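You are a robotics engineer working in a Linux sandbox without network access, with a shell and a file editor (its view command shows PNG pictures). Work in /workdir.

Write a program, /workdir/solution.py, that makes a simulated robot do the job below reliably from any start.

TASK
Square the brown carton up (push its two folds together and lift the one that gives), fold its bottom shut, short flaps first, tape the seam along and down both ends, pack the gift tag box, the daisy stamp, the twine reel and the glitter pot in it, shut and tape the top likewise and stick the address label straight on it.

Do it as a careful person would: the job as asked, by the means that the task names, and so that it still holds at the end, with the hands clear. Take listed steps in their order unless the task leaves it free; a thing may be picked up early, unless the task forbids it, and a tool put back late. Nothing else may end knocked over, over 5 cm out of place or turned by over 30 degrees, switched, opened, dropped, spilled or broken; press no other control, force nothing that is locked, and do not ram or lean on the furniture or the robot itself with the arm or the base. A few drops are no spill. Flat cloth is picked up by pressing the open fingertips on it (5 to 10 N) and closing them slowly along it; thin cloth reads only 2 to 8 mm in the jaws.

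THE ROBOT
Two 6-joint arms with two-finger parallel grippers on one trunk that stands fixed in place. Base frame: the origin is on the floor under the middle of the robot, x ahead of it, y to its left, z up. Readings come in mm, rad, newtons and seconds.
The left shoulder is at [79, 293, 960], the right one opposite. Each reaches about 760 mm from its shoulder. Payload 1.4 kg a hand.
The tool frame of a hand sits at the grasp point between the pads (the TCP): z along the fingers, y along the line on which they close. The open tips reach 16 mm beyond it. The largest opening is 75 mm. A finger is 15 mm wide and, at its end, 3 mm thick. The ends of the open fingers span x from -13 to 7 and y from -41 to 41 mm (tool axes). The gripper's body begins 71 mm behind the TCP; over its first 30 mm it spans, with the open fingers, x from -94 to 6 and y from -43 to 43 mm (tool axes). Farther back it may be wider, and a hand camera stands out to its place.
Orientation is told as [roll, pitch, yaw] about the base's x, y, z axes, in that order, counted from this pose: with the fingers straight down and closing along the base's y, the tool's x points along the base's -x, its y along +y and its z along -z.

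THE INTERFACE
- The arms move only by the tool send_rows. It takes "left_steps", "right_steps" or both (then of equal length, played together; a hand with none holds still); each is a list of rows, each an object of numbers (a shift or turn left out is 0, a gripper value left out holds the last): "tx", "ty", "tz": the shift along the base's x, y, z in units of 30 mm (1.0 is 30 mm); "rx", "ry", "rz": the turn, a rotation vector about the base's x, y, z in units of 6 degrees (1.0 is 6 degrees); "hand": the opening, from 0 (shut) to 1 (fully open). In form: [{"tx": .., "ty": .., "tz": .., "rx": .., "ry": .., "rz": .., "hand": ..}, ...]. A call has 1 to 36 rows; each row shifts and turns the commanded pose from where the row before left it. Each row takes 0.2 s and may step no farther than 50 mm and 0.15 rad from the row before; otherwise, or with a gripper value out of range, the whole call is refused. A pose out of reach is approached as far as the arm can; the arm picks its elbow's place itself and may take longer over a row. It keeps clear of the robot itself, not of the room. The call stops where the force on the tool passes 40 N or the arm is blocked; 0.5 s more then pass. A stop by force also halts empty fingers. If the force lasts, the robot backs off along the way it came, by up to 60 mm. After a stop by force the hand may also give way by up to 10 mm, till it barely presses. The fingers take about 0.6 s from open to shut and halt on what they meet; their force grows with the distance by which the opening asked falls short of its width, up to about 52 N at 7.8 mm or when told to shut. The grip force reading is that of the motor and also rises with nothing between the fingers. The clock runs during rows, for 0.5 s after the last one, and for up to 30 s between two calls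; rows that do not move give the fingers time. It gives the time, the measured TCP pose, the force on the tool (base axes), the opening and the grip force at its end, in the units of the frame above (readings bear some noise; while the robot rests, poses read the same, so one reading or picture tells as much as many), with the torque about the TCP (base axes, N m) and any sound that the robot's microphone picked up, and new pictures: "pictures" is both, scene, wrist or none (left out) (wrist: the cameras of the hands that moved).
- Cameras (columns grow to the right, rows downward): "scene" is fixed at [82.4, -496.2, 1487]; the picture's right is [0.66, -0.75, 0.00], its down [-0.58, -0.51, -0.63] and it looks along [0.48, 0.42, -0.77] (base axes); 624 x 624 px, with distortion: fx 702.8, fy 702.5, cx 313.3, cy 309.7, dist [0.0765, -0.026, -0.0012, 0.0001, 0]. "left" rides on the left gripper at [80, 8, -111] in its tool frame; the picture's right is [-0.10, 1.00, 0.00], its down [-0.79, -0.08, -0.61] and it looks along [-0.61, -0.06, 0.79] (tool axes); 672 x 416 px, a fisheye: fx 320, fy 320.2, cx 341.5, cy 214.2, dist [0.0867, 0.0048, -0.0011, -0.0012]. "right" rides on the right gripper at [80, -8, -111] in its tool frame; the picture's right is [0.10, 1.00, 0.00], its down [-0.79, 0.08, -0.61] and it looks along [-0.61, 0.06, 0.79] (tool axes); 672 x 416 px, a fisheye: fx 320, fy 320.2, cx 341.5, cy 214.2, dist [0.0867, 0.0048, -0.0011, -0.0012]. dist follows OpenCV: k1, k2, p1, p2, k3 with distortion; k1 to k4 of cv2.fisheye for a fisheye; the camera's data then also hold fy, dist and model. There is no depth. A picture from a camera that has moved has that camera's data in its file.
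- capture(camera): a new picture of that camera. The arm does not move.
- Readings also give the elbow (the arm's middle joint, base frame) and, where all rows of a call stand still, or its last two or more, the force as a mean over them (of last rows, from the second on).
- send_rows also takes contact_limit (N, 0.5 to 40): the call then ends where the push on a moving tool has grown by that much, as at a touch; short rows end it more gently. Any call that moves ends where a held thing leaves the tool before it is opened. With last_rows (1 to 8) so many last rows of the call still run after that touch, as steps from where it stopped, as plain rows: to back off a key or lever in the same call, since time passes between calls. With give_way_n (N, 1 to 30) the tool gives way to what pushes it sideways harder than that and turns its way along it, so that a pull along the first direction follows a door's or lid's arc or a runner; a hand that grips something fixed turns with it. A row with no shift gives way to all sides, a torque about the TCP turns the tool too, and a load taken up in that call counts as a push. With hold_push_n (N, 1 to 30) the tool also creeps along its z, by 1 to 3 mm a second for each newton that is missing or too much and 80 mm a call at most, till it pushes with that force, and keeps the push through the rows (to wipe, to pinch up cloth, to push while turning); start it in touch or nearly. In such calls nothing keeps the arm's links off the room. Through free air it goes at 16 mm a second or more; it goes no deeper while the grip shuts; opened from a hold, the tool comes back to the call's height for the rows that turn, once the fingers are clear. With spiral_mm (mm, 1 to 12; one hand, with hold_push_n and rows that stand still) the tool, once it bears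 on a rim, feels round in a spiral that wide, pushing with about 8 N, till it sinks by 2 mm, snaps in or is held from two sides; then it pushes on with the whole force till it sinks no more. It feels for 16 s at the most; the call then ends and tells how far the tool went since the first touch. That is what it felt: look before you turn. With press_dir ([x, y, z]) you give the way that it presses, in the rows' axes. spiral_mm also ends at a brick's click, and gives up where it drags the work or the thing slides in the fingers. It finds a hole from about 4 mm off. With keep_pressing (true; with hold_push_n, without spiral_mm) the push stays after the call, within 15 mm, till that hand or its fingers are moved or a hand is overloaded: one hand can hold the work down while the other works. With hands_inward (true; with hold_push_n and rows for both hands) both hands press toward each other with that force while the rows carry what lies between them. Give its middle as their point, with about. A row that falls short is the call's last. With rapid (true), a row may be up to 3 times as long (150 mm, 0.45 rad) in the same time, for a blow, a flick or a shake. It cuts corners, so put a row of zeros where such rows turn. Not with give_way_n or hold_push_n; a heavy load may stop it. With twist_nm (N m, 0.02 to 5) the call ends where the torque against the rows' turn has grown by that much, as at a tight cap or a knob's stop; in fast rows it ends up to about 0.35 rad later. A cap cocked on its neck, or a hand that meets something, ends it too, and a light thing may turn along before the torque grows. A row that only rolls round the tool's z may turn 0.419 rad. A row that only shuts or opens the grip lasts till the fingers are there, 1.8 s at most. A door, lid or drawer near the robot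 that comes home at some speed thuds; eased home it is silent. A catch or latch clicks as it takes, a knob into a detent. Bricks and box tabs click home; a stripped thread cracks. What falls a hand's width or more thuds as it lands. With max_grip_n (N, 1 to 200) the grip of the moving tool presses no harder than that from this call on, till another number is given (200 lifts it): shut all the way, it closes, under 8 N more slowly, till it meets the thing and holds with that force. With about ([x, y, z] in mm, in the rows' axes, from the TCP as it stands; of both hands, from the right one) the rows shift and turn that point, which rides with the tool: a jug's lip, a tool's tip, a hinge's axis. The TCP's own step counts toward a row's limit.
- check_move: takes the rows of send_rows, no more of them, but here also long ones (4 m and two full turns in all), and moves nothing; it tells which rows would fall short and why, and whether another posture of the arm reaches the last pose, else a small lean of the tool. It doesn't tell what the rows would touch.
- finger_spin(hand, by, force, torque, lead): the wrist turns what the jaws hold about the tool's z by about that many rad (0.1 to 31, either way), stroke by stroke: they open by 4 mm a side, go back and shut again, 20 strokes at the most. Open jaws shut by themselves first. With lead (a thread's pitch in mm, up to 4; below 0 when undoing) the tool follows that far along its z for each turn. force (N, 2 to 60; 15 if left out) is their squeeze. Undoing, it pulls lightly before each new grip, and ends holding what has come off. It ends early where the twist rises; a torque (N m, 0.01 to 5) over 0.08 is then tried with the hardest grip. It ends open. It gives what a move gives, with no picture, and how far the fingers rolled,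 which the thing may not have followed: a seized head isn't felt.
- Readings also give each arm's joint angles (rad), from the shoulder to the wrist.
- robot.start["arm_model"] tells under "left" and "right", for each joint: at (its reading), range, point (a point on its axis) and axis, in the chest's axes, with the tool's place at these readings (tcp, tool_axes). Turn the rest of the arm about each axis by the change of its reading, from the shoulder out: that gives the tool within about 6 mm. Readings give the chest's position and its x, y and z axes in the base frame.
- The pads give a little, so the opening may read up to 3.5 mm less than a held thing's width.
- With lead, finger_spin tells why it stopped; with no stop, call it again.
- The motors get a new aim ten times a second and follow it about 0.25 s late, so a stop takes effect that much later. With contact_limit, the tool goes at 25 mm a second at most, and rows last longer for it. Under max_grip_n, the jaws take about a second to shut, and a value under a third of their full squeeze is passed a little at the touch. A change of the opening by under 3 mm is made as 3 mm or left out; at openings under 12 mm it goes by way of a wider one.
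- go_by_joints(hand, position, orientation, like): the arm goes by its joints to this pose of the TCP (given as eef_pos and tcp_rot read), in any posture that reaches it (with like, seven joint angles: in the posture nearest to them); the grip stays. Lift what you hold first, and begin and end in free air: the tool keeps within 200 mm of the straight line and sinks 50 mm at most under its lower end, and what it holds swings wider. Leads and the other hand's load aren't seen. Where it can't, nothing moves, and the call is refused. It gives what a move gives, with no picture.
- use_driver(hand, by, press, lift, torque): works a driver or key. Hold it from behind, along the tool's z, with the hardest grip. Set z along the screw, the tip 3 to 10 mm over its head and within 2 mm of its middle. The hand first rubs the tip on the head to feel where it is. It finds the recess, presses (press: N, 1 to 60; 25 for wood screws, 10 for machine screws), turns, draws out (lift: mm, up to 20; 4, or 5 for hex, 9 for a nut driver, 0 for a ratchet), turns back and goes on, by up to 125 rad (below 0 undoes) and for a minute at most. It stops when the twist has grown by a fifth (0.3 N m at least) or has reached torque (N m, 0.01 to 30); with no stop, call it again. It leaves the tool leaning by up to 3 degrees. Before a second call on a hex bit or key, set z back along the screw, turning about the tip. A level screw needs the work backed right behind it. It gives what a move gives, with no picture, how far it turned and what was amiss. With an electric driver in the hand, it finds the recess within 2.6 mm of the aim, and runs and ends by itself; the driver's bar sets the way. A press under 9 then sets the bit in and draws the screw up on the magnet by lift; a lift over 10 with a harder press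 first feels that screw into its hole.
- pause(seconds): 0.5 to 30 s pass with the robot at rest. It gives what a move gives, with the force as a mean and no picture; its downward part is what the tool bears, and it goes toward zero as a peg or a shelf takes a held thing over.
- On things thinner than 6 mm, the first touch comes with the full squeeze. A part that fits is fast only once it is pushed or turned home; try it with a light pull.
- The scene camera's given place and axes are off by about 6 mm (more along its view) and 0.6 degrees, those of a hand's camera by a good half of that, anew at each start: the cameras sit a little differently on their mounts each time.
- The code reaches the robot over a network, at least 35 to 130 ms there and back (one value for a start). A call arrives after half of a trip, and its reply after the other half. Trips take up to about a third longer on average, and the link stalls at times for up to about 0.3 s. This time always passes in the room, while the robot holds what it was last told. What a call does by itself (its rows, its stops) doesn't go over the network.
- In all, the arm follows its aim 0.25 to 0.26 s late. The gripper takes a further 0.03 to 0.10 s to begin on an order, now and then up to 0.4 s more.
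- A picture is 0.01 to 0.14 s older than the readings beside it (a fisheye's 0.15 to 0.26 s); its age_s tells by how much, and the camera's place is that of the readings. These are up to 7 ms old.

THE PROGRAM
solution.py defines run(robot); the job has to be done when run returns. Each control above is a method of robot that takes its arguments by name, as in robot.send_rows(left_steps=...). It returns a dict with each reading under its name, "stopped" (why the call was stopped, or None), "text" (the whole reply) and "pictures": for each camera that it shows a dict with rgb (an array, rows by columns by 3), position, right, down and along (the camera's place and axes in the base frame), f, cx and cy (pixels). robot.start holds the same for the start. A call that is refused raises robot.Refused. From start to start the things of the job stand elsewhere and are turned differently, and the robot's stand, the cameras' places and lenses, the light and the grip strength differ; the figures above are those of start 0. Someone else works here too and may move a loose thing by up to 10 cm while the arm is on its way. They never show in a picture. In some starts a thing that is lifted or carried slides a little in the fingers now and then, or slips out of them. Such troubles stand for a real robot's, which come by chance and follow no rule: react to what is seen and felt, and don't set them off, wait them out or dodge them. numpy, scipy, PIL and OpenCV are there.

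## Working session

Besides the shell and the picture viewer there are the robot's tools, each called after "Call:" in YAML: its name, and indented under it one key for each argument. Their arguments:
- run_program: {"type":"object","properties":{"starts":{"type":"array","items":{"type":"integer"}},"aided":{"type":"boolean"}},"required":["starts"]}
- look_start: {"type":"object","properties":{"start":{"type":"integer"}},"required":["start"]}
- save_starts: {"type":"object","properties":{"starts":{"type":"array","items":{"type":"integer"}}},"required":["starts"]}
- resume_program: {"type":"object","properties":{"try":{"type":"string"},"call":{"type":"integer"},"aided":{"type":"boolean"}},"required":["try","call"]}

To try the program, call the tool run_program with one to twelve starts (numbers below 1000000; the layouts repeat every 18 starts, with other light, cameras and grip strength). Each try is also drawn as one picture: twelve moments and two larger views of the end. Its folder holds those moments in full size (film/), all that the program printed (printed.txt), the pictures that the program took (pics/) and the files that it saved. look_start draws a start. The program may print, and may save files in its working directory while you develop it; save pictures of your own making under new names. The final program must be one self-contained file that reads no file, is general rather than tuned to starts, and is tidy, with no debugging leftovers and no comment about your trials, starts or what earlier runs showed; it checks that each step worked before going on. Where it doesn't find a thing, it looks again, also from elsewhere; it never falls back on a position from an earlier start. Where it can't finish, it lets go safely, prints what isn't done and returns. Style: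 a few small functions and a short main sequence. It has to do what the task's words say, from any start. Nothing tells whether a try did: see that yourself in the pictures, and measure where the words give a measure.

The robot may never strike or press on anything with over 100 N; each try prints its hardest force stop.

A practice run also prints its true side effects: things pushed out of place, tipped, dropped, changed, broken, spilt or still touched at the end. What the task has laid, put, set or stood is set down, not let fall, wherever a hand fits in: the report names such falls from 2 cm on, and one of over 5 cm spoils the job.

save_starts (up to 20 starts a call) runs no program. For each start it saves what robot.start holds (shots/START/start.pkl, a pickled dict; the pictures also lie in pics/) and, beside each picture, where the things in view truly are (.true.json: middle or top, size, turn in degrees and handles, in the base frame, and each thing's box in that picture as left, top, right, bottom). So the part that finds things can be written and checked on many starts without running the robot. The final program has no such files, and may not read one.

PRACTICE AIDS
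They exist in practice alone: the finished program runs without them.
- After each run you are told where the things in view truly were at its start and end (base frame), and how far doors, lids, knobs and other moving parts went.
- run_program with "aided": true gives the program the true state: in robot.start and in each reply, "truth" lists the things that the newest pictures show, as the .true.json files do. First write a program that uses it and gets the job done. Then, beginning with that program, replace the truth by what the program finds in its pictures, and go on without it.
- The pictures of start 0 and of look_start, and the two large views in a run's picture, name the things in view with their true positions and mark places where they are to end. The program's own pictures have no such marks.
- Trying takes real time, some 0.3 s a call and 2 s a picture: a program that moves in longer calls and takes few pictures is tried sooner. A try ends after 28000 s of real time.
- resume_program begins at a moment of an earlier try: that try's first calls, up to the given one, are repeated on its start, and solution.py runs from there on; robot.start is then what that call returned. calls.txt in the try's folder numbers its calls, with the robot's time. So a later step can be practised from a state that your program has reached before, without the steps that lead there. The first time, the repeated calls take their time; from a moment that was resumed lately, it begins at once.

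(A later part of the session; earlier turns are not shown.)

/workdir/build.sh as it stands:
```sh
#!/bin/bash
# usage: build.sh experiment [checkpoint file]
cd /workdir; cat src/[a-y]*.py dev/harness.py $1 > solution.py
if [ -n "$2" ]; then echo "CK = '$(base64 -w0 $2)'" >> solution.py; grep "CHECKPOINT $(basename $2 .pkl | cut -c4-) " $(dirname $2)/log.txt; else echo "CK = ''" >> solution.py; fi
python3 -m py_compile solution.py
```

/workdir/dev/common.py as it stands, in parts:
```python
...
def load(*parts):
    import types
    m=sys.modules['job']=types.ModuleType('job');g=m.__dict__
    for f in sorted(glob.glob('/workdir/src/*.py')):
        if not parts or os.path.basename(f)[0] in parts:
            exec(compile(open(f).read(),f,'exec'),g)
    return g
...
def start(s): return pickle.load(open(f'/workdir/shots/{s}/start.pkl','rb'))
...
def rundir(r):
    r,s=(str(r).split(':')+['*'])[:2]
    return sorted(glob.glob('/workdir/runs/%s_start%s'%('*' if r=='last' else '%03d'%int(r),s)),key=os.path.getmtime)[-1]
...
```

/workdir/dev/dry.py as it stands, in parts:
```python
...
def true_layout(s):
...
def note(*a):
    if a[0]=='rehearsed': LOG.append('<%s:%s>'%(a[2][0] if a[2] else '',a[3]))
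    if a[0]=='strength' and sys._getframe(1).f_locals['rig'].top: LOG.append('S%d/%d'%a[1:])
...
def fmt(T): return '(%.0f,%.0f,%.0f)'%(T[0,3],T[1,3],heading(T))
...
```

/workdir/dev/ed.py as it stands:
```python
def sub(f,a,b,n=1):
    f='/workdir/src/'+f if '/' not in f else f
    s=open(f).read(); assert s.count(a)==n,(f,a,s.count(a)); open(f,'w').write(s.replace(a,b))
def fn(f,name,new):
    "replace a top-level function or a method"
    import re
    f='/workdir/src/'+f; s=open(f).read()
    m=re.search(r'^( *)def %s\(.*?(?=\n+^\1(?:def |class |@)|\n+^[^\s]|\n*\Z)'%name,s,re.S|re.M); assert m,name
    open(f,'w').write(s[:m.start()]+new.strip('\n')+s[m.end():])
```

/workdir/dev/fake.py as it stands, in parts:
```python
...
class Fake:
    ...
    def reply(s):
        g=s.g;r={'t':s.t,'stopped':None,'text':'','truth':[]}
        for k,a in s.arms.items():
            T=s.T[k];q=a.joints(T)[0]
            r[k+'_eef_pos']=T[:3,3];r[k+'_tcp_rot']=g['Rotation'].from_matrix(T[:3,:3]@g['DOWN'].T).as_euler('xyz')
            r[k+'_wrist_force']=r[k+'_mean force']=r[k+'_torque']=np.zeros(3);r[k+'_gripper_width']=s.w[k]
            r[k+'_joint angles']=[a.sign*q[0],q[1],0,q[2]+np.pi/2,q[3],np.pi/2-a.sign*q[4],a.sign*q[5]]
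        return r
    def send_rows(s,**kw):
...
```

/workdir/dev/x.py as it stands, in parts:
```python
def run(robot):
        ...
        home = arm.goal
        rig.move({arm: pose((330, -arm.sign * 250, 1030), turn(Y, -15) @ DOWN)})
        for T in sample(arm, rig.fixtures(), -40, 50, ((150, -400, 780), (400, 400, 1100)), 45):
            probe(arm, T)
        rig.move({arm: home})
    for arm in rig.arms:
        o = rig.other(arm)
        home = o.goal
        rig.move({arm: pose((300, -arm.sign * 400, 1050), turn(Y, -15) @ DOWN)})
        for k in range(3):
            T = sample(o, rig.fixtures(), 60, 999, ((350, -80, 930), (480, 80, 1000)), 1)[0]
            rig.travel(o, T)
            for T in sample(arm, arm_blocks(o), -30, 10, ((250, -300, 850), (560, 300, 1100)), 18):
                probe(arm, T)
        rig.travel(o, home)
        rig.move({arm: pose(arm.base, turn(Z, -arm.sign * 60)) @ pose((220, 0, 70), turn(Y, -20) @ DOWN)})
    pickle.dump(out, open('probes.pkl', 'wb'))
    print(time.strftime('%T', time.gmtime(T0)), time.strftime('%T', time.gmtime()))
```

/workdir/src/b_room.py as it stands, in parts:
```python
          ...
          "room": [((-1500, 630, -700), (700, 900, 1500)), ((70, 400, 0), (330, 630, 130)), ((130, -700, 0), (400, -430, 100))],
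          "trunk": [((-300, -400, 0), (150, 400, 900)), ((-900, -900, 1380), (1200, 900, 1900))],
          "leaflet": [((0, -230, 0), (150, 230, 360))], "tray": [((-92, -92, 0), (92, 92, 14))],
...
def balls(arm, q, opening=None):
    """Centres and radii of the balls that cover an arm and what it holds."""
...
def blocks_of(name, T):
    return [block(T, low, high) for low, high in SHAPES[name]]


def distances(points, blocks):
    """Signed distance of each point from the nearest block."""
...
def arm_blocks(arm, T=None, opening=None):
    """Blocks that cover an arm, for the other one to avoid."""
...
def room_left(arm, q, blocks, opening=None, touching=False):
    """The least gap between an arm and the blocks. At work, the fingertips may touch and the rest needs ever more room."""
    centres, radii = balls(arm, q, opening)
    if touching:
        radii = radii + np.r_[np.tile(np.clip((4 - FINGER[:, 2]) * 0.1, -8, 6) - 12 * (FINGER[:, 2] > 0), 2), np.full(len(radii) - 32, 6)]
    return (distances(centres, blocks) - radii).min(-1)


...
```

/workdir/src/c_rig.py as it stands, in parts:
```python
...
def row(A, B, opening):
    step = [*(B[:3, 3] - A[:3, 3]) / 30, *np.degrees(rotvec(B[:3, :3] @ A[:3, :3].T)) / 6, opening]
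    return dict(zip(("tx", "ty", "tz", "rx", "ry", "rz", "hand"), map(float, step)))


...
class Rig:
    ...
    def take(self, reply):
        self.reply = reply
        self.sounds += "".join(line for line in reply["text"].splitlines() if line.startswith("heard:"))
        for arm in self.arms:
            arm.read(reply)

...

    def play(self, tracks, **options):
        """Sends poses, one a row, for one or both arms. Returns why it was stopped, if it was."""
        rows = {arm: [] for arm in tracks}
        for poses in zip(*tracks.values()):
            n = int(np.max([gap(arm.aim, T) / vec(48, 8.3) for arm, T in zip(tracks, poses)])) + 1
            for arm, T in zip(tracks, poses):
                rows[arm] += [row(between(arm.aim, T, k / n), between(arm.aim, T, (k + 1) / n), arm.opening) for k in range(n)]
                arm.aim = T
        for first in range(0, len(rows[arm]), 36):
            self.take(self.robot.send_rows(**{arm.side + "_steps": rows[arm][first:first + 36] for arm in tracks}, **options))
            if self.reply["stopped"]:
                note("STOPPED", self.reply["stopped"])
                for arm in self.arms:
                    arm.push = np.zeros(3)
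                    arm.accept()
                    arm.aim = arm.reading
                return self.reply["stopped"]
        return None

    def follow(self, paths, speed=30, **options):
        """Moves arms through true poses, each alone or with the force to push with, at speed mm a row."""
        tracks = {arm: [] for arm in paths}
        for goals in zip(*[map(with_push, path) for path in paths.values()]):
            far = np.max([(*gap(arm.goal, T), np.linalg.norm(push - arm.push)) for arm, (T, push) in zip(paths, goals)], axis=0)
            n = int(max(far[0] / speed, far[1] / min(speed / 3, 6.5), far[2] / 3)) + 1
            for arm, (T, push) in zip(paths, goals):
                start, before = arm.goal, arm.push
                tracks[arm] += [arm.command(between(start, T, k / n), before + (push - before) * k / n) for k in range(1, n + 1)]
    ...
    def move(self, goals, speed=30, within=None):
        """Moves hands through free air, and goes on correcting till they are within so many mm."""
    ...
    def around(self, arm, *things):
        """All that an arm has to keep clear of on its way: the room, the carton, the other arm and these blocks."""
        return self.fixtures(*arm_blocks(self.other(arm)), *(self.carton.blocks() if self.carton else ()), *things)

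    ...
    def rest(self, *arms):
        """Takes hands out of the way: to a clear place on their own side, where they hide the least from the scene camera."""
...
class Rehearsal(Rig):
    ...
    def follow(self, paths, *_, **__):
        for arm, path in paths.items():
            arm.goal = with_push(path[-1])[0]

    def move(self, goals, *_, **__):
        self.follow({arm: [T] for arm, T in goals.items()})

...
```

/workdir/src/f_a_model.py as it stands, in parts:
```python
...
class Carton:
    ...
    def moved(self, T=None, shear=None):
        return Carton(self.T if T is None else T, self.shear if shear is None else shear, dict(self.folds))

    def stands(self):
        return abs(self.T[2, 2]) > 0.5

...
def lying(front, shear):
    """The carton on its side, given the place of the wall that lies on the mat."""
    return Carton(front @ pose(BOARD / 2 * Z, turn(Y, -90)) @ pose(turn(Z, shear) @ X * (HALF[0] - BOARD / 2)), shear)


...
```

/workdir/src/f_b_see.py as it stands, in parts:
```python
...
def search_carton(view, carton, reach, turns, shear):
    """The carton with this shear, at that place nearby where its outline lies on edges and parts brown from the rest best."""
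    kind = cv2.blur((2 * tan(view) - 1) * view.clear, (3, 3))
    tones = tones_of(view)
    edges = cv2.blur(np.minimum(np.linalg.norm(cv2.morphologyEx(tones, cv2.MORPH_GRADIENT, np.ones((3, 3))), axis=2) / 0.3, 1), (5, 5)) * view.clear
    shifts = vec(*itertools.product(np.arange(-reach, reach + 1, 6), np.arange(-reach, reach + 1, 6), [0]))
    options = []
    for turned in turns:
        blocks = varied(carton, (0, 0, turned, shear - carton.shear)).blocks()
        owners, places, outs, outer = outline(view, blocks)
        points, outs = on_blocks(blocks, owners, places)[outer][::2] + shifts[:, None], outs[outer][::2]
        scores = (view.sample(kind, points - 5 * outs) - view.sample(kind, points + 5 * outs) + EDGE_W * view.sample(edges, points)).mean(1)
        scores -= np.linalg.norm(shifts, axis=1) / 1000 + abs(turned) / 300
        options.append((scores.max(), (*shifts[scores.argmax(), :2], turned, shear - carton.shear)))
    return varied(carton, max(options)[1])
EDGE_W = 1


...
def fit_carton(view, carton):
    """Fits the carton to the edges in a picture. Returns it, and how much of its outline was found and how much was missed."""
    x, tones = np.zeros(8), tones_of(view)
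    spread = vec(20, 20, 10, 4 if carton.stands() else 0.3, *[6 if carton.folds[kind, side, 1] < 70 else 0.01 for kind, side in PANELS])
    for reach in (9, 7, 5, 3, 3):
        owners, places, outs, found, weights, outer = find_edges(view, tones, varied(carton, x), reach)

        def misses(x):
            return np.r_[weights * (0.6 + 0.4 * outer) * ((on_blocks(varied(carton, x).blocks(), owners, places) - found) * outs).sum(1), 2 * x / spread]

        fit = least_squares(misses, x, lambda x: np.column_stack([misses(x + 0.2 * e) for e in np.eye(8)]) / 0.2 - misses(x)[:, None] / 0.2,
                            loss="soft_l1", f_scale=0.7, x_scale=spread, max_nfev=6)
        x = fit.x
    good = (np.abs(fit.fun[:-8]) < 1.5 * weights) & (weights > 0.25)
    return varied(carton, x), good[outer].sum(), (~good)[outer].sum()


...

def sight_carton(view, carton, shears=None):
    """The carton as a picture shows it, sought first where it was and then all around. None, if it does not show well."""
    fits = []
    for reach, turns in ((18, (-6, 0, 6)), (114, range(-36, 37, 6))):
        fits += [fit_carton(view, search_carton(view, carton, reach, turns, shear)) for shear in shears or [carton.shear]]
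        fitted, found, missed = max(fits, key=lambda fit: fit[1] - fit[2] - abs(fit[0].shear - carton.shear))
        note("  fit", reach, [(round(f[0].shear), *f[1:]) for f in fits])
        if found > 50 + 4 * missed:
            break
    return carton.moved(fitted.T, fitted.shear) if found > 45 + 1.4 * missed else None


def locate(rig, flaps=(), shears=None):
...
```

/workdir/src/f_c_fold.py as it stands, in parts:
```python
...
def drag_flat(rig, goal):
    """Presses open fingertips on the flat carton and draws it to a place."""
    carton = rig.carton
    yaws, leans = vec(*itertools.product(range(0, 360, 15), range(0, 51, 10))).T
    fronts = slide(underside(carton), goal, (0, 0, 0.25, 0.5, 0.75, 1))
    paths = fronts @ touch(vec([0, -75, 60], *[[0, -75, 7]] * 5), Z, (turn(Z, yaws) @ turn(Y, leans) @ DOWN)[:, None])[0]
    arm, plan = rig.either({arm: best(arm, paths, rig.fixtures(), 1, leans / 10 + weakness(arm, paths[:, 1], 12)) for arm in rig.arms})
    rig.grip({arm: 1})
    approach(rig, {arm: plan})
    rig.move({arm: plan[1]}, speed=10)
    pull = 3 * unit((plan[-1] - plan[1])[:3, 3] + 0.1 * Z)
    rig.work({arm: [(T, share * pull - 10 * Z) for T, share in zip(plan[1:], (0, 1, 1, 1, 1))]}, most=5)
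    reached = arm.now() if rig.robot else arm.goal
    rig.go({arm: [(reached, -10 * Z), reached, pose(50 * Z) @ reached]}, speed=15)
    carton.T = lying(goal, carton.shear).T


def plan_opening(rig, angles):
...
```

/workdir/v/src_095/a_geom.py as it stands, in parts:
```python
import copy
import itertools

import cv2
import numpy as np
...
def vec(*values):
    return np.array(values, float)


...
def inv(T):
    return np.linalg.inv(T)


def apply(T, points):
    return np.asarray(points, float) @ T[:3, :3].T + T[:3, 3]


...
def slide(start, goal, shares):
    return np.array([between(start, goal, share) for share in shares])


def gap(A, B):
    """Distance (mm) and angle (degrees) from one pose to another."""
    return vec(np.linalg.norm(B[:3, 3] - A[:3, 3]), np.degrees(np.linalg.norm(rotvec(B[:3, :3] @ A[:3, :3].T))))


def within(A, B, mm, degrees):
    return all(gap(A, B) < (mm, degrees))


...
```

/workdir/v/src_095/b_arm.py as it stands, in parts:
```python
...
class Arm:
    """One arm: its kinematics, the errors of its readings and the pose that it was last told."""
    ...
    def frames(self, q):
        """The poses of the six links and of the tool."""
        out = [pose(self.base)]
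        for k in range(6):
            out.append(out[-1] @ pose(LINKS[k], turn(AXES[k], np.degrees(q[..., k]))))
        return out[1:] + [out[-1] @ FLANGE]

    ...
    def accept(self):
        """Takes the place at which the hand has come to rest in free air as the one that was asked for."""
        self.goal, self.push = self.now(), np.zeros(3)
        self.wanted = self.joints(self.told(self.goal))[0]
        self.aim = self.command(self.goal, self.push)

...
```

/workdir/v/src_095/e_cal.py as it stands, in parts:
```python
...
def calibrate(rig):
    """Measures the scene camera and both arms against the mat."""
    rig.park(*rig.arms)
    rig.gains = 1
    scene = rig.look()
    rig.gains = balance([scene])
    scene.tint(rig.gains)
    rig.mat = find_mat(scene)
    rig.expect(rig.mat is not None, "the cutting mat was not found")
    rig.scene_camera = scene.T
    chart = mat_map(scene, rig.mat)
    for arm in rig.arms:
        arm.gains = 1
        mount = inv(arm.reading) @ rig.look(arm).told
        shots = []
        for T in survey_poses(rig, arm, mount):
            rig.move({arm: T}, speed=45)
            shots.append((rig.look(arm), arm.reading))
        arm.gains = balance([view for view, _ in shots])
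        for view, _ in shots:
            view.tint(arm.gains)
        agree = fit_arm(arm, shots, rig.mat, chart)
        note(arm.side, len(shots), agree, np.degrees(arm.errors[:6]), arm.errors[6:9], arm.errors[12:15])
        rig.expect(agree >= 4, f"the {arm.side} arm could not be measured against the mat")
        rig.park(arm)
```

Call:
run_program:
  starts: [0]

```text
start 0: the program crashed; ended at 3 s after 1 calls; force stops 0; side effects: none; picture: runs/097_start0/film.png
truly, at the start (base frame, mm): gift tag box middle [473.0, 194.0, 758.0], turned -92.0 degrees; brown carton inside top [452.0, -91.0, 818.0], turned -107.0 degrees; daisy stamp middle [387.0, 120.0, 756.0], turned -92.0 degrees; twine reel middle [390.0, 204.0, 761.0], turned -92.0 degrees; glitter pot middle [471.0, 109.0, 761.0], turned -92.0 degrees; address label middle [620.0, 174.0, 815.0], turned -88.0 degrees; picking tray middle [430.0, 160.0, 746.0], turned -92.0 degrees; brown carton back bottom flap middle [365.0, -221.0, 751.0], turned to 0.0 degrees (shut 90.0, open 0.0); brown carton front bottom flap middle [410.0, -78.0, 742.0], turned to 0.0 degrees (shut 90.0, open 0.0); brown carton left bottom flap middle [422.0, -50.0, 748.0], turned to 0.0 degrees (shut 90.0, open 0.0); brown carton right bottom flap middle [360.0, -251.0, 744.0], turned to -0.0 degrees (shut 90.0, open 0.0); label feeder middle [646.0, 175.0, 777.0], turned -88.0 degrees; brown carton back wall middle [450.0, -247.0, 751.0], turned to 178.0 degrees (shut 90.0, open 0.0); brown carton left wall middle [503.0, -75.0, 748.0], turned to 2.0 degrees (shut 90.0, open 0.0); brown carton right wall middle [441.0, -276.0, 744.0], turned to 2.0 degrees (shut 90.0, open 0.0); brown carton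 left top flap middle [584.0, -101.0, 748.0], turned to 0.0 degrees (shut 90.0, open 0.0)
truly, at the end (base frame, mm): gift tag box middle [473.0, 194.0, 758.0], turned -92.0 degrees; brown carton inside top [452.0, -91.0, 818.0], turned -107.0 degrees; daisy stamp middle [387.0, 120.0, 756.0], turned -92.0 degrees; twine reel middle [390.0, 204.0, 761.0], turned -92.0 degrees; glitter pot middle [471.0, 109.0, 761.0], turned -92.0 degrees; address label middle [620.0, 174.0, 815.0], turned -88.0 degrees; brown carton right bottom flap middle [360.0, -251.0, 744.0], turned to -0.0 degrees (shut 90.0, open 0.0); brown carton back bottom flap middle [365.0, -221.0, 751.0], turned to 0.0 degrees (shut 90.0, open 0.0); picking tray middle [430.0, 160.0, 746.0], turned -92.0 degrees; brown carton right wall middle [441.0, -276.0, 744.0], turned to 2.0 degrees (shut 90.0, open 0.0); brown carton back wall middle [450.0, -247.0, 751.0], turned to 178.0 degrees (shut 90.0, open 0.0); blue tape gun middle [511.0, -474.0, 769.0], turned 6.0 degrees
truly, parts that move: brown carton back bottom flap turns from 90 (shut) to 0 (open) degrees: 0 at the start, 0 to 0 on the way, 0 at the end; brown carton front bottom flap turns from 90 (shut) to 0 (open) degrees: 0 at the start, 0 to 0 on the way, 0 at the end; brown carton left bottom flap turns from 90 (shut) to 0 (open) degrees: 0 at the start, 0 to 0 on the way, 0 at the end; brown carton right bottom flap turns from 90 (shut) to 0 (open) degrees: -0 at the start, -0 to -0 on the way, -0 at the end; brown carton back wall turns from 90 (shut) to 0 (open) degrees: 178 at the start, 178 to 178 on the way, 178 at the end; brown carton left wall turns from 90 (shut) to 0 (open) degrees: 2 at the start, 2 to 2 on the way, 2 at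 the end; brown carton right wall turns from 90 (shut) to 0 (open) degrees: 2 at the start, 2 to 2 on the way, 2 at the end; brown carton left top flap turns from 90 (shut) to 0 (open) degrees: 0 at the start, 0 to 0 on the way, 0 at the end
Traceback (most recent call last):
  File "solution.py", line 2343, in run
    rig.move({a: pose(a.base, turn(Z, -a.sign * 60)) @ pose((220, 0, 70), turn(Y, -20) @ DOWN) for a in rig.arms})
    ~~~~~~~~^^^^^^^^^^^^^^^^^^^^^^^^^^^^^^^^^^^^^^^^^^^^^^^^^^^^^^^^^^^^^^^^^^^^^^^^^^^^^^^^^^^^^^^^^^^^^^^^^^^^^^
  File "solution.py", line 587, in move
    self.go({arm: [T] for arm, T in goals.items()}, speed)
    ~~~~~~~^^^^^^^^^^^^^^^^^^^^^^^^^^^^^^^^^^^^^^^^^^^^^^^
  File "solution.py", line 582, in go
    self.expect(not stopped, f"a hand was stopped: {stopped}")
    ~~~~~~~~~~~^^^^^^^^^^^^^^^^^^^^^^^^^^^^^^^^^^^^^^^^^^^^^^^
  File "solution.py", line 532, in expect
    raise Trouble(otherwise)
job.Trouble: a hand was stopped: stopped in row 14 (left hand): the arm was blocked (forearm on something outside); the commanded pose is now the measured one
```

Call:
run_program:
  starts: [1]

```text
start 1: the program crashed; ended at 3 s after 1 calls; force stops 0; side effects: none; picture: runs/098_start1/film.png
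truly, at the start (base frame, mm): brown carton middle [378.0, -112.0, 742.0], turned -97.0 degrees; gift tag box middle [372.0, 210.0, 758.0], turned -90.0 degrees; brown carton inside top [334.0, -106.0, 818.0], turned -97.0 degrees; daisy stamp middle [288.0, 133.0, 756.0], turned -90.0 degrees; twine reel middle [288.0, 217.0, 761.0], turned -90.0 degrees; glitter pot middle [372.0, 125.0, 761.0], turned -90.0 degrees; address label middle [505.0, 145.0, 815.0], turned -94.0 degrees; brown carton left bottom flap middle [297.0, -72.0, 748.0], turned to 0.0 degrees (shut 90.0, open 0.0); brown carton front bottom flap middle [290.0, -101.0, 742.0], turned to 0.0 degrees (shut 90.0, open 0.0); picking tray middle [330.0, 175.0, 746.0], turned -90.0 degrees; brown carton left wall middle [381.0, -82.0, 748.0], turned to 2.0 degrees (shut 90.0, open 0.0); brown carton back bottom flap middle [272.0, -250.0, 751.0], turned to 0.0 degrees (shut 90.0, open 0.0); brown carton back wall middle [360.0, -261.0, 751.0], turned to 178.0 degrees (shut 90.0, open 0.0); brown carton right bottom flap middle [273.0, -281.0, 744.0], turned to -0.0 degrees (shut 90.0, open 0.0); brown carton right wall middle [357.0, -291.0, 744.0], turned to 2.0 degrees (shut 90.0, open 0.0); brown carton left top flap middle [466.0, -92.0, 748.0], turned to 0.0 degrees (shut 90.0, open 0.0)
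truly, at the end (base frame, mm): brown carton middle [378.0, -112.0, 742.0], turned -97.0 degrees; gift tag box middle [372.0, 210.0, 758.0], turned -90.0 degrees; brown carton inside top [334.0, -106.0, 818.0], turned -97.0 degrees; daisy stamp middle [288.0, 133.0, 756.0], turned -90.0 degrees; twine reel middle [288.0, 217.0, 761.0], turned -90.0 degrees; glitter pot middle [372.0, 125.0, 761.0], turned -90.0 degrees; address label middle [505.0, 145.0, 815.0], turned -94.0 degrees; brown carton right bottom flap middle [273.0, -281.0, 744.0], turned to -0.0 degrees (shut 90.0, open 0.0); brown carton back bottom flap middle [272.0, -250.0, 751.0], turned to 0.0 degrees (shut 90.0, open 0.0); brown carton right wall middle [357.0, -291.0, 744.0], turned to 2.0 degrees (shut 90.0, open 0.0); brown carton back wall middle [360.0, -261.0, 751.0], turned to 178.0 degrees (shut 90.0, open 0.0); picking tray middle [330.0, 175.0, 746.0], turned -90.0 degrees; brown carton right top flap middle [441.0, -300.0, 744.0], turned to -0.0 degrees (shut 90.0, open 0.0); blue tape gun middle [487.0, -455.0, 769.0], turned 2.0 degrees; brown carton back top flap middle [449.0, -271.0, 751.0], turned to 0.0 degrees (shut 90.0, open 0.0)
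truly, parts that move: brown carton left bottom flap turns from 90 (shut) to 0 (open) degrees: 0 at the start, 0 to 0 on the way, 0 at the end; brown carton front bottom flap turns from 90 (shut) to 0 (open) degrees: 0 at the start, 0 to 0 on the way, 0 at the end; brown carton left wall turns from 90 (shut) to 0 (open) degrees: 2 at the start, 2 to 2 on the way, 2 at the end; brown carton back bottom flap turns from 90 (shut) to 0 (open) degrees: 0 at the start, 0 to 0 on the way, 0 at the end; brown carton back wall turns from 90 (shut) to 0 (open) degrees: 178 at the start, 178 to 178 on the way, 178 at the end; brown carton right bottom flap turns from 90 (shut) to 0 (open) degrees: -0 at the start, -0 to -0 on the way, -0 at the end; brown carton right wall turns from 90 (shut) to 0 (open) degrees: 2 at the start, 2 to 2 on the way, 2 at the end; brown carton left top flap turns from 90 (shut) to 0 (open) degrees: 0 at the start, 0 to 0 on the way, 0 at the end
Traceback (most recent call last):
  File "solution.py", line 2343, in run
    rig.move({a: pose(a.base, turn(Z, -a.sign * 60)) @ pose((220, 0, 70), turn(Y, -20) @ DOWN) for a in rig.arms})
    ~~~~~~~~^^^^^^^^^^^^^^^^^^^^^^^^^^^^^^^^^^^^^^^^^^^^^^^^^^^^^^^^^^^^^^^^^^^^^^^^^^^^^^^^^^^^^^^^^^^^^^^^^^^^^^
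  File "solution.py", line 587, in move
    self.go({arm: [T] for arm, T in goals.items()}, speed)
    ~~~~~~~^^^^^^^^^^^^^^^^^^^^^^^^^^^^^^^^^^^^^^^^^^^^^^^
  File "solution.py", line 582, in go
    self.expect(not stopped, f"a hand was stopped: {stopped}")
    ~~~~~~~~~~~^^^^^^^^^^^^^^^^^^^^^^^^^^^^^^^^^^^^^^^^^^^^^^^
  File "solution.py", line 532, in expect
    raise Trouble(otherwise)
job.Trouble: a hand was stopped: stopped in row 13 (left hand): the arm was blocked (hand on something outside); the commanded pose is now the measured one
```

```bash
cd /workdir; sed -i 's/turn(Z, -a.sign \* 60)/turn(Z, -a.sign * 5)/; s/turn(Z, -arm.sign \* 60)/turn(Z, -arm.sign * 5)/; s/-arm.sign \* 400, 1050/-arm.sign * 320, 1050/' dev/x.py; ./build.sh dev/x.py; ls -la --time-style=full-iso runs/09[78]*/trace.txt
```

```text
-rw-r--r-- 1 agent agent 544 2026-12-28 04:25:57.748248980 +0000 runs/097_start0/trace.txt
-rw-r--r-- 1 agent agent 487 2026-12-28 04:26:40.810053277 +0000 runs/098_start1/trace.txt
```

Call:
run_program:
  starts: [0]
  aided: true

```text
start 0: the program ran to its end; ended at 64 s after 216 calls; force stops 0; side effects: none; picture: runs/099_start0/film.png
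truly, at the start (base frame, mm): gift tag box middle [473.0, 194.0, 758.0], turned -92.0 degrees; brown carton inside top [452.0, -91.0, 818.0], turned -107.0 degrees; daisy stamp middle [387.0, 120.0, 756.0], turned -92.0 degrees; twine reel middle [390.0, 204.0, 761.0], turned -92.0 degrees; glitter pot middle [471.0, 109.0, 761.0], turned -92.0 degrees; address label middle [620.0, 174.0, 815.0], turned -88.0 degrees; picking tray middle [430.0, 160.0, 746.0], turned -92.0 degrees; brown carton back bottom flap middle [365.0, -221.0, 751.0], turned to 0.0 degrees (shut 90.0, open 0.0); brown carton front bottom flap middle [410.0, -78.0, 742.0], turned to 0.0 degrees (shut 90.0, open 0.0); brown carton left bottom flap middle [422.0, -50.0, 748.0], turned to 0.0 degrees (shut 90.0, open 0.0); brown carton right bottom flap middle [360.0, -251.0, 744.0], turned to -0.0 degrees (shut 90.0, open 0.0); label feeder middle [646.0, 175.0, 777.0], turned -88.0 degrees; brown carton back wall middle [450.0, -247.0, 751.0], turned to 178.0 degrees (shut 90.0, open 0.0); brown carton left wall middle [503.0, -75.0, 748.0], turned to 2.0 degrees (shut 90.0, open 0.0); brown carton right wall middle [441.0, -276.0, 744.0], turned to 2.0 degrees (shut 90.0, open 0.0); brown carton left top flap middle [584.0, -101.0, 748.0], turned to 0.0 degrees (shut 90.0, open 0.0)
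truly, at the end (base frame, mm): gift tag box middle [473.0, 194.0, 758.0], turned -92.0 degrees; brown carton inside top [452.0, -91.0, 818.0], turned -107.0 degrees; daisy stamp middle [387.0, 120.0, 756.0], turned -92.0 degrees; twine reel middle [390.0, 204.0, 761.0], turned -92.0 degrees; glitter pot middle [471.0, 109.0, 761.0], turned -92.0 degrees; address label middle [620.0, 174.0, 815.0], turned -88.0 degrees; brown carton right bottom flap middle [360.0, -251.0, 744.0], turned to -0.0 degrees (shut 90.0, open 0.0); brown carton back bottom flap middle [365.0, -221.0, 751.0], turned to 0.0 degrees (shut 90.0, open 0.0); brown carton right wall middle [441.0, -276.0, 744.0], turned to 2.0 degrees (shut 90.0, open 0.0); brown carton back wall middle [450.0, -247.0, 751.0], turned to 178.0 degrees (shut 90.0, open 0.0); picking tray middle [430.0, 160.0, 746.0], turned -92.0 degrees; brown carton right top flap middle [522.0, -301.0, 744.0], turned to -0.0 degrees (shut 90.0, open 0.0); brown carton back top flap middle [535.0, -274.0, 751.0], turned to 0.0 degrees (shut 90.0, open 0.0); blue tape gun middle [511.0, -474.0, 769.0], turned 6.0 degrees; brown carton front bottom flap middle [410.0, -78.0, 742.0], turned to 0.0 degrees (shut 90.0, open 0.0); brown carton left bottom flap middle [422.0, -50.0, 748.0], turned to 0.0 degrees (shut 90.0, open 0.0)
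truly, parts that move: brown carton back bottom flap turns from 90 (shut) to 0 (open) degrees: 0 at the start, 0 to 0 on the way, 0 at the end; brown carton front bottom flap turns from 90 (shut) to 0 (open) degrees: 0 at the start, 0 to 0 on the way, 0 at the end; brown carton left bottom flap turns from 90 (shut) to 0 (open) degrees: 0 at the start, 0 to 0 on the way, 0 at the end; brown carton right bottom flap turns from 90 (shut) to 0 (open) degrees: -0 at the start, -0 to -0 on the way, -0 at the end; brown carton back wall turns from 90 (shut) to 0 (open) degrees: 178 at the start, 178 to 178 on the way, 178 at the end; brown carton left wall turns from 90 (shut) to 0 (open) degrees: 2 at the start, 2 to 2 on the way, 2 at the end; brown carton right wall turns from 90 (shut) to 0 (open) degrees: 2 at the start, 2 to 2 on the way, 2 at the end; brown carton left top flap turns from 90 (shut) to 0 (open) degrees: 0 at the start, 0 to 0 on the way, 0 at the end
04:27:24 04:28:58
```

```bash
cd /workdir/dev; cat > t1.py <<'E'
from dry import *
import re
P=pickle.load(open(rundir('099:0')+'/probes.pkl','rb'))
print(P[0]['text'][:600]);print([p['text'][:400] for p in P if 'body' in p['text']][0])
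A={s:Arm(s) for s in ('left','right')}
names=['f']*32+['body']*9+['b2','mot','mot2','st','st','st','st','CAM']+['wr']*3+['fore']*4+['up']*3
for p in P:
    a=A[p['side']];a.opening=.4;o=A['left' if p['side']=='right' else 'right'];o.opening=.4;o.goal=o.frames(p['other'])[-1]
    m=re.search(r'row (\d+): ([^;]*)',p['text'])
    p['why']=m.group(2) if m else 'ok';p['k']=int(m.group(1))-1 if m else 35
    c,r=balls(a,p['qs'][p['k']])
    if 'body' in p['why']:
        d=distances(c,blocks_of('trunk',np.eye(4)))-r;i=np.argsort(d)[:2];print('BODY',p['side'],p['k'],[(names[j],c[j].round(),d[j].round()) for j in i])
    if 'other' in p['why']:
        d=distances(c,arm_blocks(o))-r;i=d.argmin();c2,r2=balls(o,p['other']);D=np.linalg.norm(c[:,None]-c2,axis=2)-r[:,None]-r2;i2=np.unravel_index(D.argmin(),D.shape)
        print('OTHER',p['side'],p['k'],names[i],d[i].round(),names[i2[0]],names[i2[1]],D.min().round())
print([ (p['why'][:20]) for p in P if p['why']!='ok' and 'meet' not in p['why']])
ok=[]
for p in P[:90]:
    a=A[p['side']]
    if p['why']=='ok':
        c,r=balls(a,p['qs'][-1]);d=distances(c,blocks_of('trunk',np.eye(4)))-r;j=d.argmin();ok.append((d[j].round(),names[j],c[j].round()))
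for o in sorted(ok,key=lambda o:o[0])[:25]: print(o)
ok=[]
for p in P[90:]:
    a=A[p['side']];o=A['left' if p['side']=='right' else 'right'];o.goal=o.frames(p['other'])[-1]
    if p['why']=='ok': ok.append(room_left(a,p['qs'],arm_blocks(o)).min().round())
print(sorted(ok))
E
python3 t1.py
```

```text
left hand would fall short: row 30, 31, 32, 33, 34, 35 (row 30: the arm would meet the robot's body; short by 4.0 mm and 0.0 rad; no clear posture reaches the last pose from here)
left hand would fall short: row 30, 31, 32, 33, 34, 35 (row 30: the arm would meet the robot's body; short by 4.0 mm and 0.0 rad; no clear posture reaches the last pose from here)
BODY left 29 [('CAM', array([ 170., -212.,  809.]), np.float64(-2.0)), ('st', array([ 185., -203.,  830.]), np.float64(26.0))]
BODY left 29 [('f', array([163.,  58., 823.]), np.float64(10.0)), ('f', array([168.,  62., 831.]), np.float64(13.0))]
BODY left 27 [('f', array([162., 184., 800.]), np.float64(9.0)), ('f', array([165., 194., 798.]), np.float64(12.0))]
BODY left 30 [('body', array([174., 190., 882.]), np.float64(6.0)), ('f', array([172., 185., 866.]), np.float64(7.0))]
BODY left 32 [('CAM', array([ 172., -146.,  859.]), np.float64(0.0)), ('st', array([ 192., -141.,  876.]), np.float64(33.0))]
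BODY left 32 [('CAM', array([ 166., -269.,  850.]), np.float64(-6.0)), ('st', array([ 187., -260.,  864.]), np.float64(28.0))]
BODY left 28 [('f', array([177., 326., 825.]), np.float64(13.0)), ('body', array([181., 341., 829.]), np.float64(13.0))]
BODY left 34 [('CAM', array([ 172., -374.,  825.]), np.float64(0.0)), ('wr', array([ 195., -187.,  903.]), np.float64(3.0))]
BODY left 20 [('f', array([172., 420., 830.]), np.float64(15.0)), ('body', array([166., 432., 840.]), np.float64(17.0))]
BODY left 32 [('CAM', array([174., 280., 860.]), np.float64(2.0)), ('st', array([197., 273., 874.]), np.float64(38.0))]
OTHER left 33 f -6.0 body up 38.0
BODY left 32 [('f', array([150., 248., 906.]), np.float64(2.0)), ('f', array([157., 250., 897.]), np.float64(4.0))]
BODY left 30 [('body', array([153.,  45., 883.]), np.float64(-15.0)), ('f', array([157.,  43., 867.]), np.float64(-7.0))]
BODY right 27 [('f', array([ 160., -139.,  830.]), np.float64(7.0)), ('f', array([ 164., -140.,  839.]), np.float64(9.0))]
BODY right 32 [('f', array([160., -61., 853.]), np.float64(7.0)), ('f', array([162., -60., 863.]), np.float64(7.0))]
BODY right 31 [('f', array([ 136., -205.,  871.]), np.float64(-17.0)), ('f', array([ 138., -215.,  871.]), np.float64(-15.0))]
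BODY right 26 [('f', array([ 162., -242.,  808.]), np.float64(9.0)), ('f', array([ 167., -248.,  814.]), np.float64(12.0))]
BODY right 23 [('body', array([ 191., -252.,  909.]), np.float64(24.0)), ('f', array([ 190., -268.,  905.]), np.float64(25.0))]
BODY right 32 [('CAM', array([170., -70., 820.]), np.float64(-2.0)), ('st', array([187., -73., 840.]), np.float64(28.0))]
BODY right 25 [('body', array([ 177., -174.,  923.]), np.float64(18.0)), ('f', array([ 184., -177.,  908.]), np.float64(20.0))]
BODY right 28 [('body', array([ 176., -396.,  833.]), np.float64(8.0)), ('f', array([ 174., -383.,  824.]), np.float64(10.0))]
BODY right 28 [('CAM', array([ 172., -342.,  845.]), np.float64(0.0)), ('st', array([ 190., -357.,  859.]), np.float64(31.0))]
OTHER left 27 fore 15.0 fore body 24.0
OTHER left 29 mot -10.0 mot2 body -6.0
OTHER left 33 fore -2.0 fore body -0.0
OTHER left 29 wr -7.0 fore f 6.0
OTHER left 28 fore -5.0 fore f 6.0
OTHER left 28 wr -14.0 wr body 8.0
OTHER left 30 wr 0.0 wr f 4.0
OTHER left 30 fore -11.0 fore f -3.0
OTHER left 30 fore 11.0 fore f 22.0
OTHER left 18 wr -36.0 wr wr -30.0
OTHER left 33 wr -9.0 wr body -2.0
OTHER left 33 wr -16.0 wr wr -11.0
OTHER left 17 mot2 -32.0 mot2 f -29.0
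OTHER left 18 body -27.0 body f -26.0
OTHER left 27 fore -19.0 fore wr -7.0
OTHER left 31 fore -25.0 CAM body -4.0
OTHER left 30 fore -6.0 fore wr 8.0
OTHER left 28 wr -4.0 st f 6.0
OTHER left 16 CAM -26.0 fore wr -7.0
OTHER right 20 CAM -34.0 CAM wr -27.0
OTHER right 10 body -12.0 body wr -3.0
OTHER right 10 f -37.0 f body -29.0
OTHER right 12 CAM -41.0 CAM body -30.0
OTHER right 9 f -16.0 body b2 -17.0
OTHER right 20 CAM -18.0 f body -9.0
OTHER right 25 wr -16.0 wr wr -3.0
OTHER right 26 b2 -16.0 b2 body -8.0
OTHER right 19 CAM -29.0 CAM wr -23.0
OTHER right 14 f -32.0 CAM wr -24.0
OTHER right 16 f -35.0 f body -18.0
OTHER right 13 body -36.0 body f -18.0
OTHER right 11 wr -18.0 mot2 body -17.0
OTHER right 28 f -13.0 f wr -13.0
OTHER right 12 wr -62.0 mot2 wr -33.0
OTHER right 12 CAM -24.0 CAM wr -22.0
OTHER right 10 body -17.0 body wr -15.0
OTHER right 22 f -6.0 f wr -11.0
OTHER right 17 wr -29.0 wr wr -13.0
OTHER right 24 body -28.0 body CAM -21.0
OTHER right 9 body -34.0 f wr -15.0
OTHER right 9 body -19.0 body wr -19.0
OTHER right 9 body -29.0 body wr -16.0
OTHER right 18 CAM -31.0 CAM wr -24.0
OTHER right 11 wr -36.0 wr wr -1.0
OTHER right 16 CAM -43.0 CAM wr -32.0
OTHER right 34 f -9.0 f wr 5.0
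OTHER right 19 f -36.0 f body -19.0
OTHER right 25 f -36.0 f mot -27.0
OTHER right 15 f -17.0 f body -17.0
OTHER right 31 st -22.0 st f -11.0
OTHER right 17 wr -1.0 wr wr -8.0
OTHER right 20 body -25.0 body f -19.0
OTHER right 29 f -2.0 f body 1.0
OTHER right 14 body -19.0 body wr -5.0
OTHER right 17 CAM -23.0 wr wr -15.0
OTHER right 16 b2 -42.0 body body -25.0
OTHER right 17 f -20.0 f body -20.0
[]
(np.float64(-38.0), 'CAM', array([127., 225., 884.]))
(np.float64(-37.0), 'CAM', array([ 135., -227.,  868.]))
(np.float64(-28.0), 'CAM', array([  73., -177.,  894.]))
(np.float64(-26.0), 'f', array([137., -16., 885.]))
(np.float64(-22.0), 'CAM', array([140., 387., 900.]))
(np.float64(-21.0), 'f', array([ 132., -108.,  882.]))
(np.float64(-16.0), 'CAM', array([ 156., -271.,  888.]))
(np.float64(-13.0), 'CAM', array([128.,  36., 909.]))
(np.float64(-12.0), 'f', array([146., 109., 895.]))
(np.float64(-9.0), 'CAM', array([ 163., -139.,  777.]))
(np.float64(-8.0), 'f', array([145., -38., 879.]))
(np.float64(-4.0), 'CAM', array([144., 418., 866.]))
(np.float64(-0.0), 'f', array([ 155., -158.,  897.]))
(np.float64(1.0), 'f', array([154.,  29., 881.]))
(np.float64(2.0), 'wr', array([169.,  55., 940.]))
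(np.float64(3.0), 'CAM', array([ 140., -167.,  925.]))
(np.float64(4.0), 'CAM', array([ 176., -257.,  879.]))
(np.float64(6.0), 'f', array([ 159., -283.,  782.]))
(np.float64(9.0), 'body', array([177., 396., 873.]))
(np.float64(9.0), 'CAM', array([181.,  44., 849.]))
(np.float64(12.0), 'body', array([180.,  71., 868.]))
(np.float64(12.0), 'f', array([ 165., -293.,  822.]))
(np.float64(13.0), 'CAM', array([171., 175., 928.]))
(np.float64(13.0), 'f', array([ 166., -199.,  823.]))
(np.float64(14.0), 'wr', array([ 190., -381.,  940.]))
[np.float64(-41.0), np.float64(-37.0), np.float64(-34.0), np.float64(-34.0), np.float64(-33.0), np.float64(-30.0), np.float64(-30.0), np.float64(-29.0), np.float64(-25.0), np.float64(-24.0), np.float64(-22.0), np.float64(-18.0), np.float64(-18.0), np.float64(-16.0), np.float64(-16.0), np.float64(-16.0), np.float64(-15.0), np.float64(-12.0), np.float64(-12.0), np.float64(-10.0), np.float64(-10.0), np.float64(-9.0), np.float64(-8.0), np.float64(-8.0), np.float64(-8.0), np.float64(-7.0), np.float64(-7.0), np.float64(-6.0), np.float64(-5.0), np.float64(-4.0), np.float64(-4.0), np.float64(-3.0), np.float64(-3.0), np.float64(-3.0), np.float64(-2.0), np.float64(-2.0), np.float64(-1.0), np.float64(-1.0), np.float64(0.0), np.float64(1.0), np.float64(1.0), np.float64(3.0), np.float64(3.0), np.float64(3.0), np.float64(4.0), np.float64(4.0), np.float64(5.0), np.float64(5.0), np.float64(8.0), np.float64(9.0), np.float64(9.0)]
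```

```bash
cd /workdir; cp -r src v/src_096; cat > /tmp/e.py <<'E'
import sys; sys.path.insert(0,'/workdir/dev')
from ed import *
sub('f_b_see.py','EDGE_W * view','view')
sub('f_b_see.py','\nEDGE_W = 1','')
sub('f_b_see.py','4 if carton.stands() else 0.3,','4 if carton.stands() else 0.01 + 0.5 * (carton.shear > -80),')
fn('f_b_see.py','sight_carton','''
def sight_carton(view, carton, shears=None):
    """The carton as a picture shows it, sought first where it was and then all around. None, if it does not show well."""
    fits = []
    for reach, turns, doubt in ((18, (-6, 0, 6), 0), (114, range(-36, 37, 6), 25)):
        fits += [(*fit_carton(view, search_carton(view, carton, reach, turns, shear)), doubt) for shear in shears or [carton.shear]]
        fitted, found, missed, _ = max(fits, key=lambda fit: fit[1] - fit[2] - fit[3] - 2 * abs(fit[0].shear - carton.shear))
        note("  fit", reach, [(round(f[0].shear), *f[1:3]) for f in fits])
        if found > 50 + 4 * missed:
            break
    return carton.moved(fitted.T, fitted.shear) if found > 45 + 1.4 * missed else None
''')
sub('f_c_fold.py','''    carton.T = lying(goal, carton.shear).T
''','''    carton.T = lying(goal, carton.shear).T
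    rig.rest(arm)
''')
sub('b_room.py','(150, 400, 900)','(170, 400, 900)')
sub('a_geom.py','import itertools\n','import itertools\nimport re\n')
fn('c_rig.py','play','''
    def play(self, tracks, **options):
        """Sends poses, one a row, for one or both arms. Returns why it was stopped, if it was."""
        aims = {arm: [arm.aim] for arm in tracks}
        for poses in zip(*tracks.values()):
            n = int(np.max([gap(aims[arm][-1], T) / vec(48, 8.3) for arm, T in zip(tracks, poses)])) + 1
            for arm, T in zip(tracks, poses):
                aims[arm] += list(slide(aims[arm][-1], T, np.arange(1, n + 1) / n))
        for first in range(0, len(aims[arm]) - 1, 36):
            parts = {arm: aims[arm][first:first + 37] for arm in tracks}
            rows = {arm.side + "_steps": [row(A, B, arm.opening) for A, B in zip(part, part[1:])] for arm, part in parts.items()}
            self.take(self.robot.send_rows(**rows, **options))
            short = re.search(r"out of reach.*?row (\\d+)", self.reply["text"])
            for arm, part in parts.items():
                arm.aim = part[int(short[1]) - 1 if short else -1]
            if self.reply["stopped"]:
                note("STOPPED", self.reply["stopped"])
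                for arm in self.arms:
                    arm.push = np.zeros(3)
                    arm.accept()
                    arm.aim = arm.reading
                return self.reply["stopped"]
            if short:
                note("STOPPED", "short", [gap(arm.aim, aims[arm][-1]) for arm in tracks])
                return None if all(within(arm.aim, aims[arm][-1], 35, 12) for arm in tracks) else "out of reach"
        return None
''')
sub('e_cal.py','''            rig.move({arm: T}, speed=45)
''','''            rig.follow({arm: [T]}, speed=45)
            arm.accept()
''')
E
python3 /tmp/e.py; cd dev; cat > t2.py <<'E'
from dry import *
for s in (5,13,14,0,4):
    d=true_layout(s);print(s,'mat',fmt(d['mat']),'flat',fmt(d['flat']),'gun',fmt(d['gun']),'label',fmt(d['label']),'tray',fmt(d['tray']),'leaflet',fmt(d['leaflet']))
    m=inv(d['mat']);print('   in mat: flat',fmt(m@d['flat']),'gun',fmt(m@d['gun']),'label',fmt(m@d['label']),'tray',fmt(m@d['tray']),'leaflet',fmt(m@d['leaflet']),'L',apply(m,(60,300,960)).round(),'R',apply(m,(60,-300,960)).round(), start(s)['pictures']['scene']['position'])
E
python3 t2.py
```

```text
5 mat (588,236,45) flat (495,226,31) gun (810,-30,48) label (420,503,41) tray (271,391,34) leaflet (724,371,55)
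   in mat: flat (-73,59,-14) gun (-30,-345,3) label (68,308,-4) tray (-116,334,-11) leaflet (191,0,11) L [-330.  418.  220.] R [-753.   -8.  220.] [ 808.5 -323.7 1477. ]
13 mat (545,202,45) flat (469,180,55) gun (822,-10,49) label (377,494,36) tray (250,368,27) leaflet (688,296,38)
   in mat: flat (-69,38,9) gun (45,-346,4) label (89,325,-9) tray (-90,327,-18) leaflet (167,-35,-8) L [-272.  414.  220.] R [-698.   -9.  220.] [ 703.4 -372.  1407.1]
14 mat (593,234,45) flat (511,233,45) gun (806,-22,45) label (431,517,45) tray (276,390,45) leaflet (725,365,45)
   in mat: flat (-59,57,1) gun (-29,-332,1) label (84,315,0) tray (-115,334,0) leaflet (185,0,0) L [-332.  423.  220.] R [-755.   -3.  220.] [ 727.8 -274.8 1512.4]
0 mat (531,-159,-0) flat (492,-116,-16) gun (505,-488,6) label (610,172,2) tray (420,158,-2) leaflet (722,-159,-10)
   in mat: flat (-39,43,-16) gun (-26,-329,6) label (79,331,2) tray (-111,317,-2) leaflet (192,0,-10) L [-471.  458.  220.] R [-471. -142.  220.] [  82.4 -496.2 1487. ]
4 mat (596,-201,-1) flat (539,-126,-24) gun (543,-471,8) label (671,102,8) tray (481,125,-17) leaflet (789,-204,-3)
   in mat: flat (-58,75,-24) gun (-50,-271,9) label (71,304,9) tray (-119,325,-16) leaflet (193,0,-3) L [-542.  495.  220.] R [-535. -105.  220.] [ 183.7 -628.6 1452.6]
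```

```bash
cd /workdir; python3 -c "
import cv2,numpy as np
a=[cv2.imread(f'shots/{s}/pics/000_scene.png') for s in (5,13,14)]
cv2.imwrite('v/a.png',np.hstack(a))"
```

```text
(no output)
```

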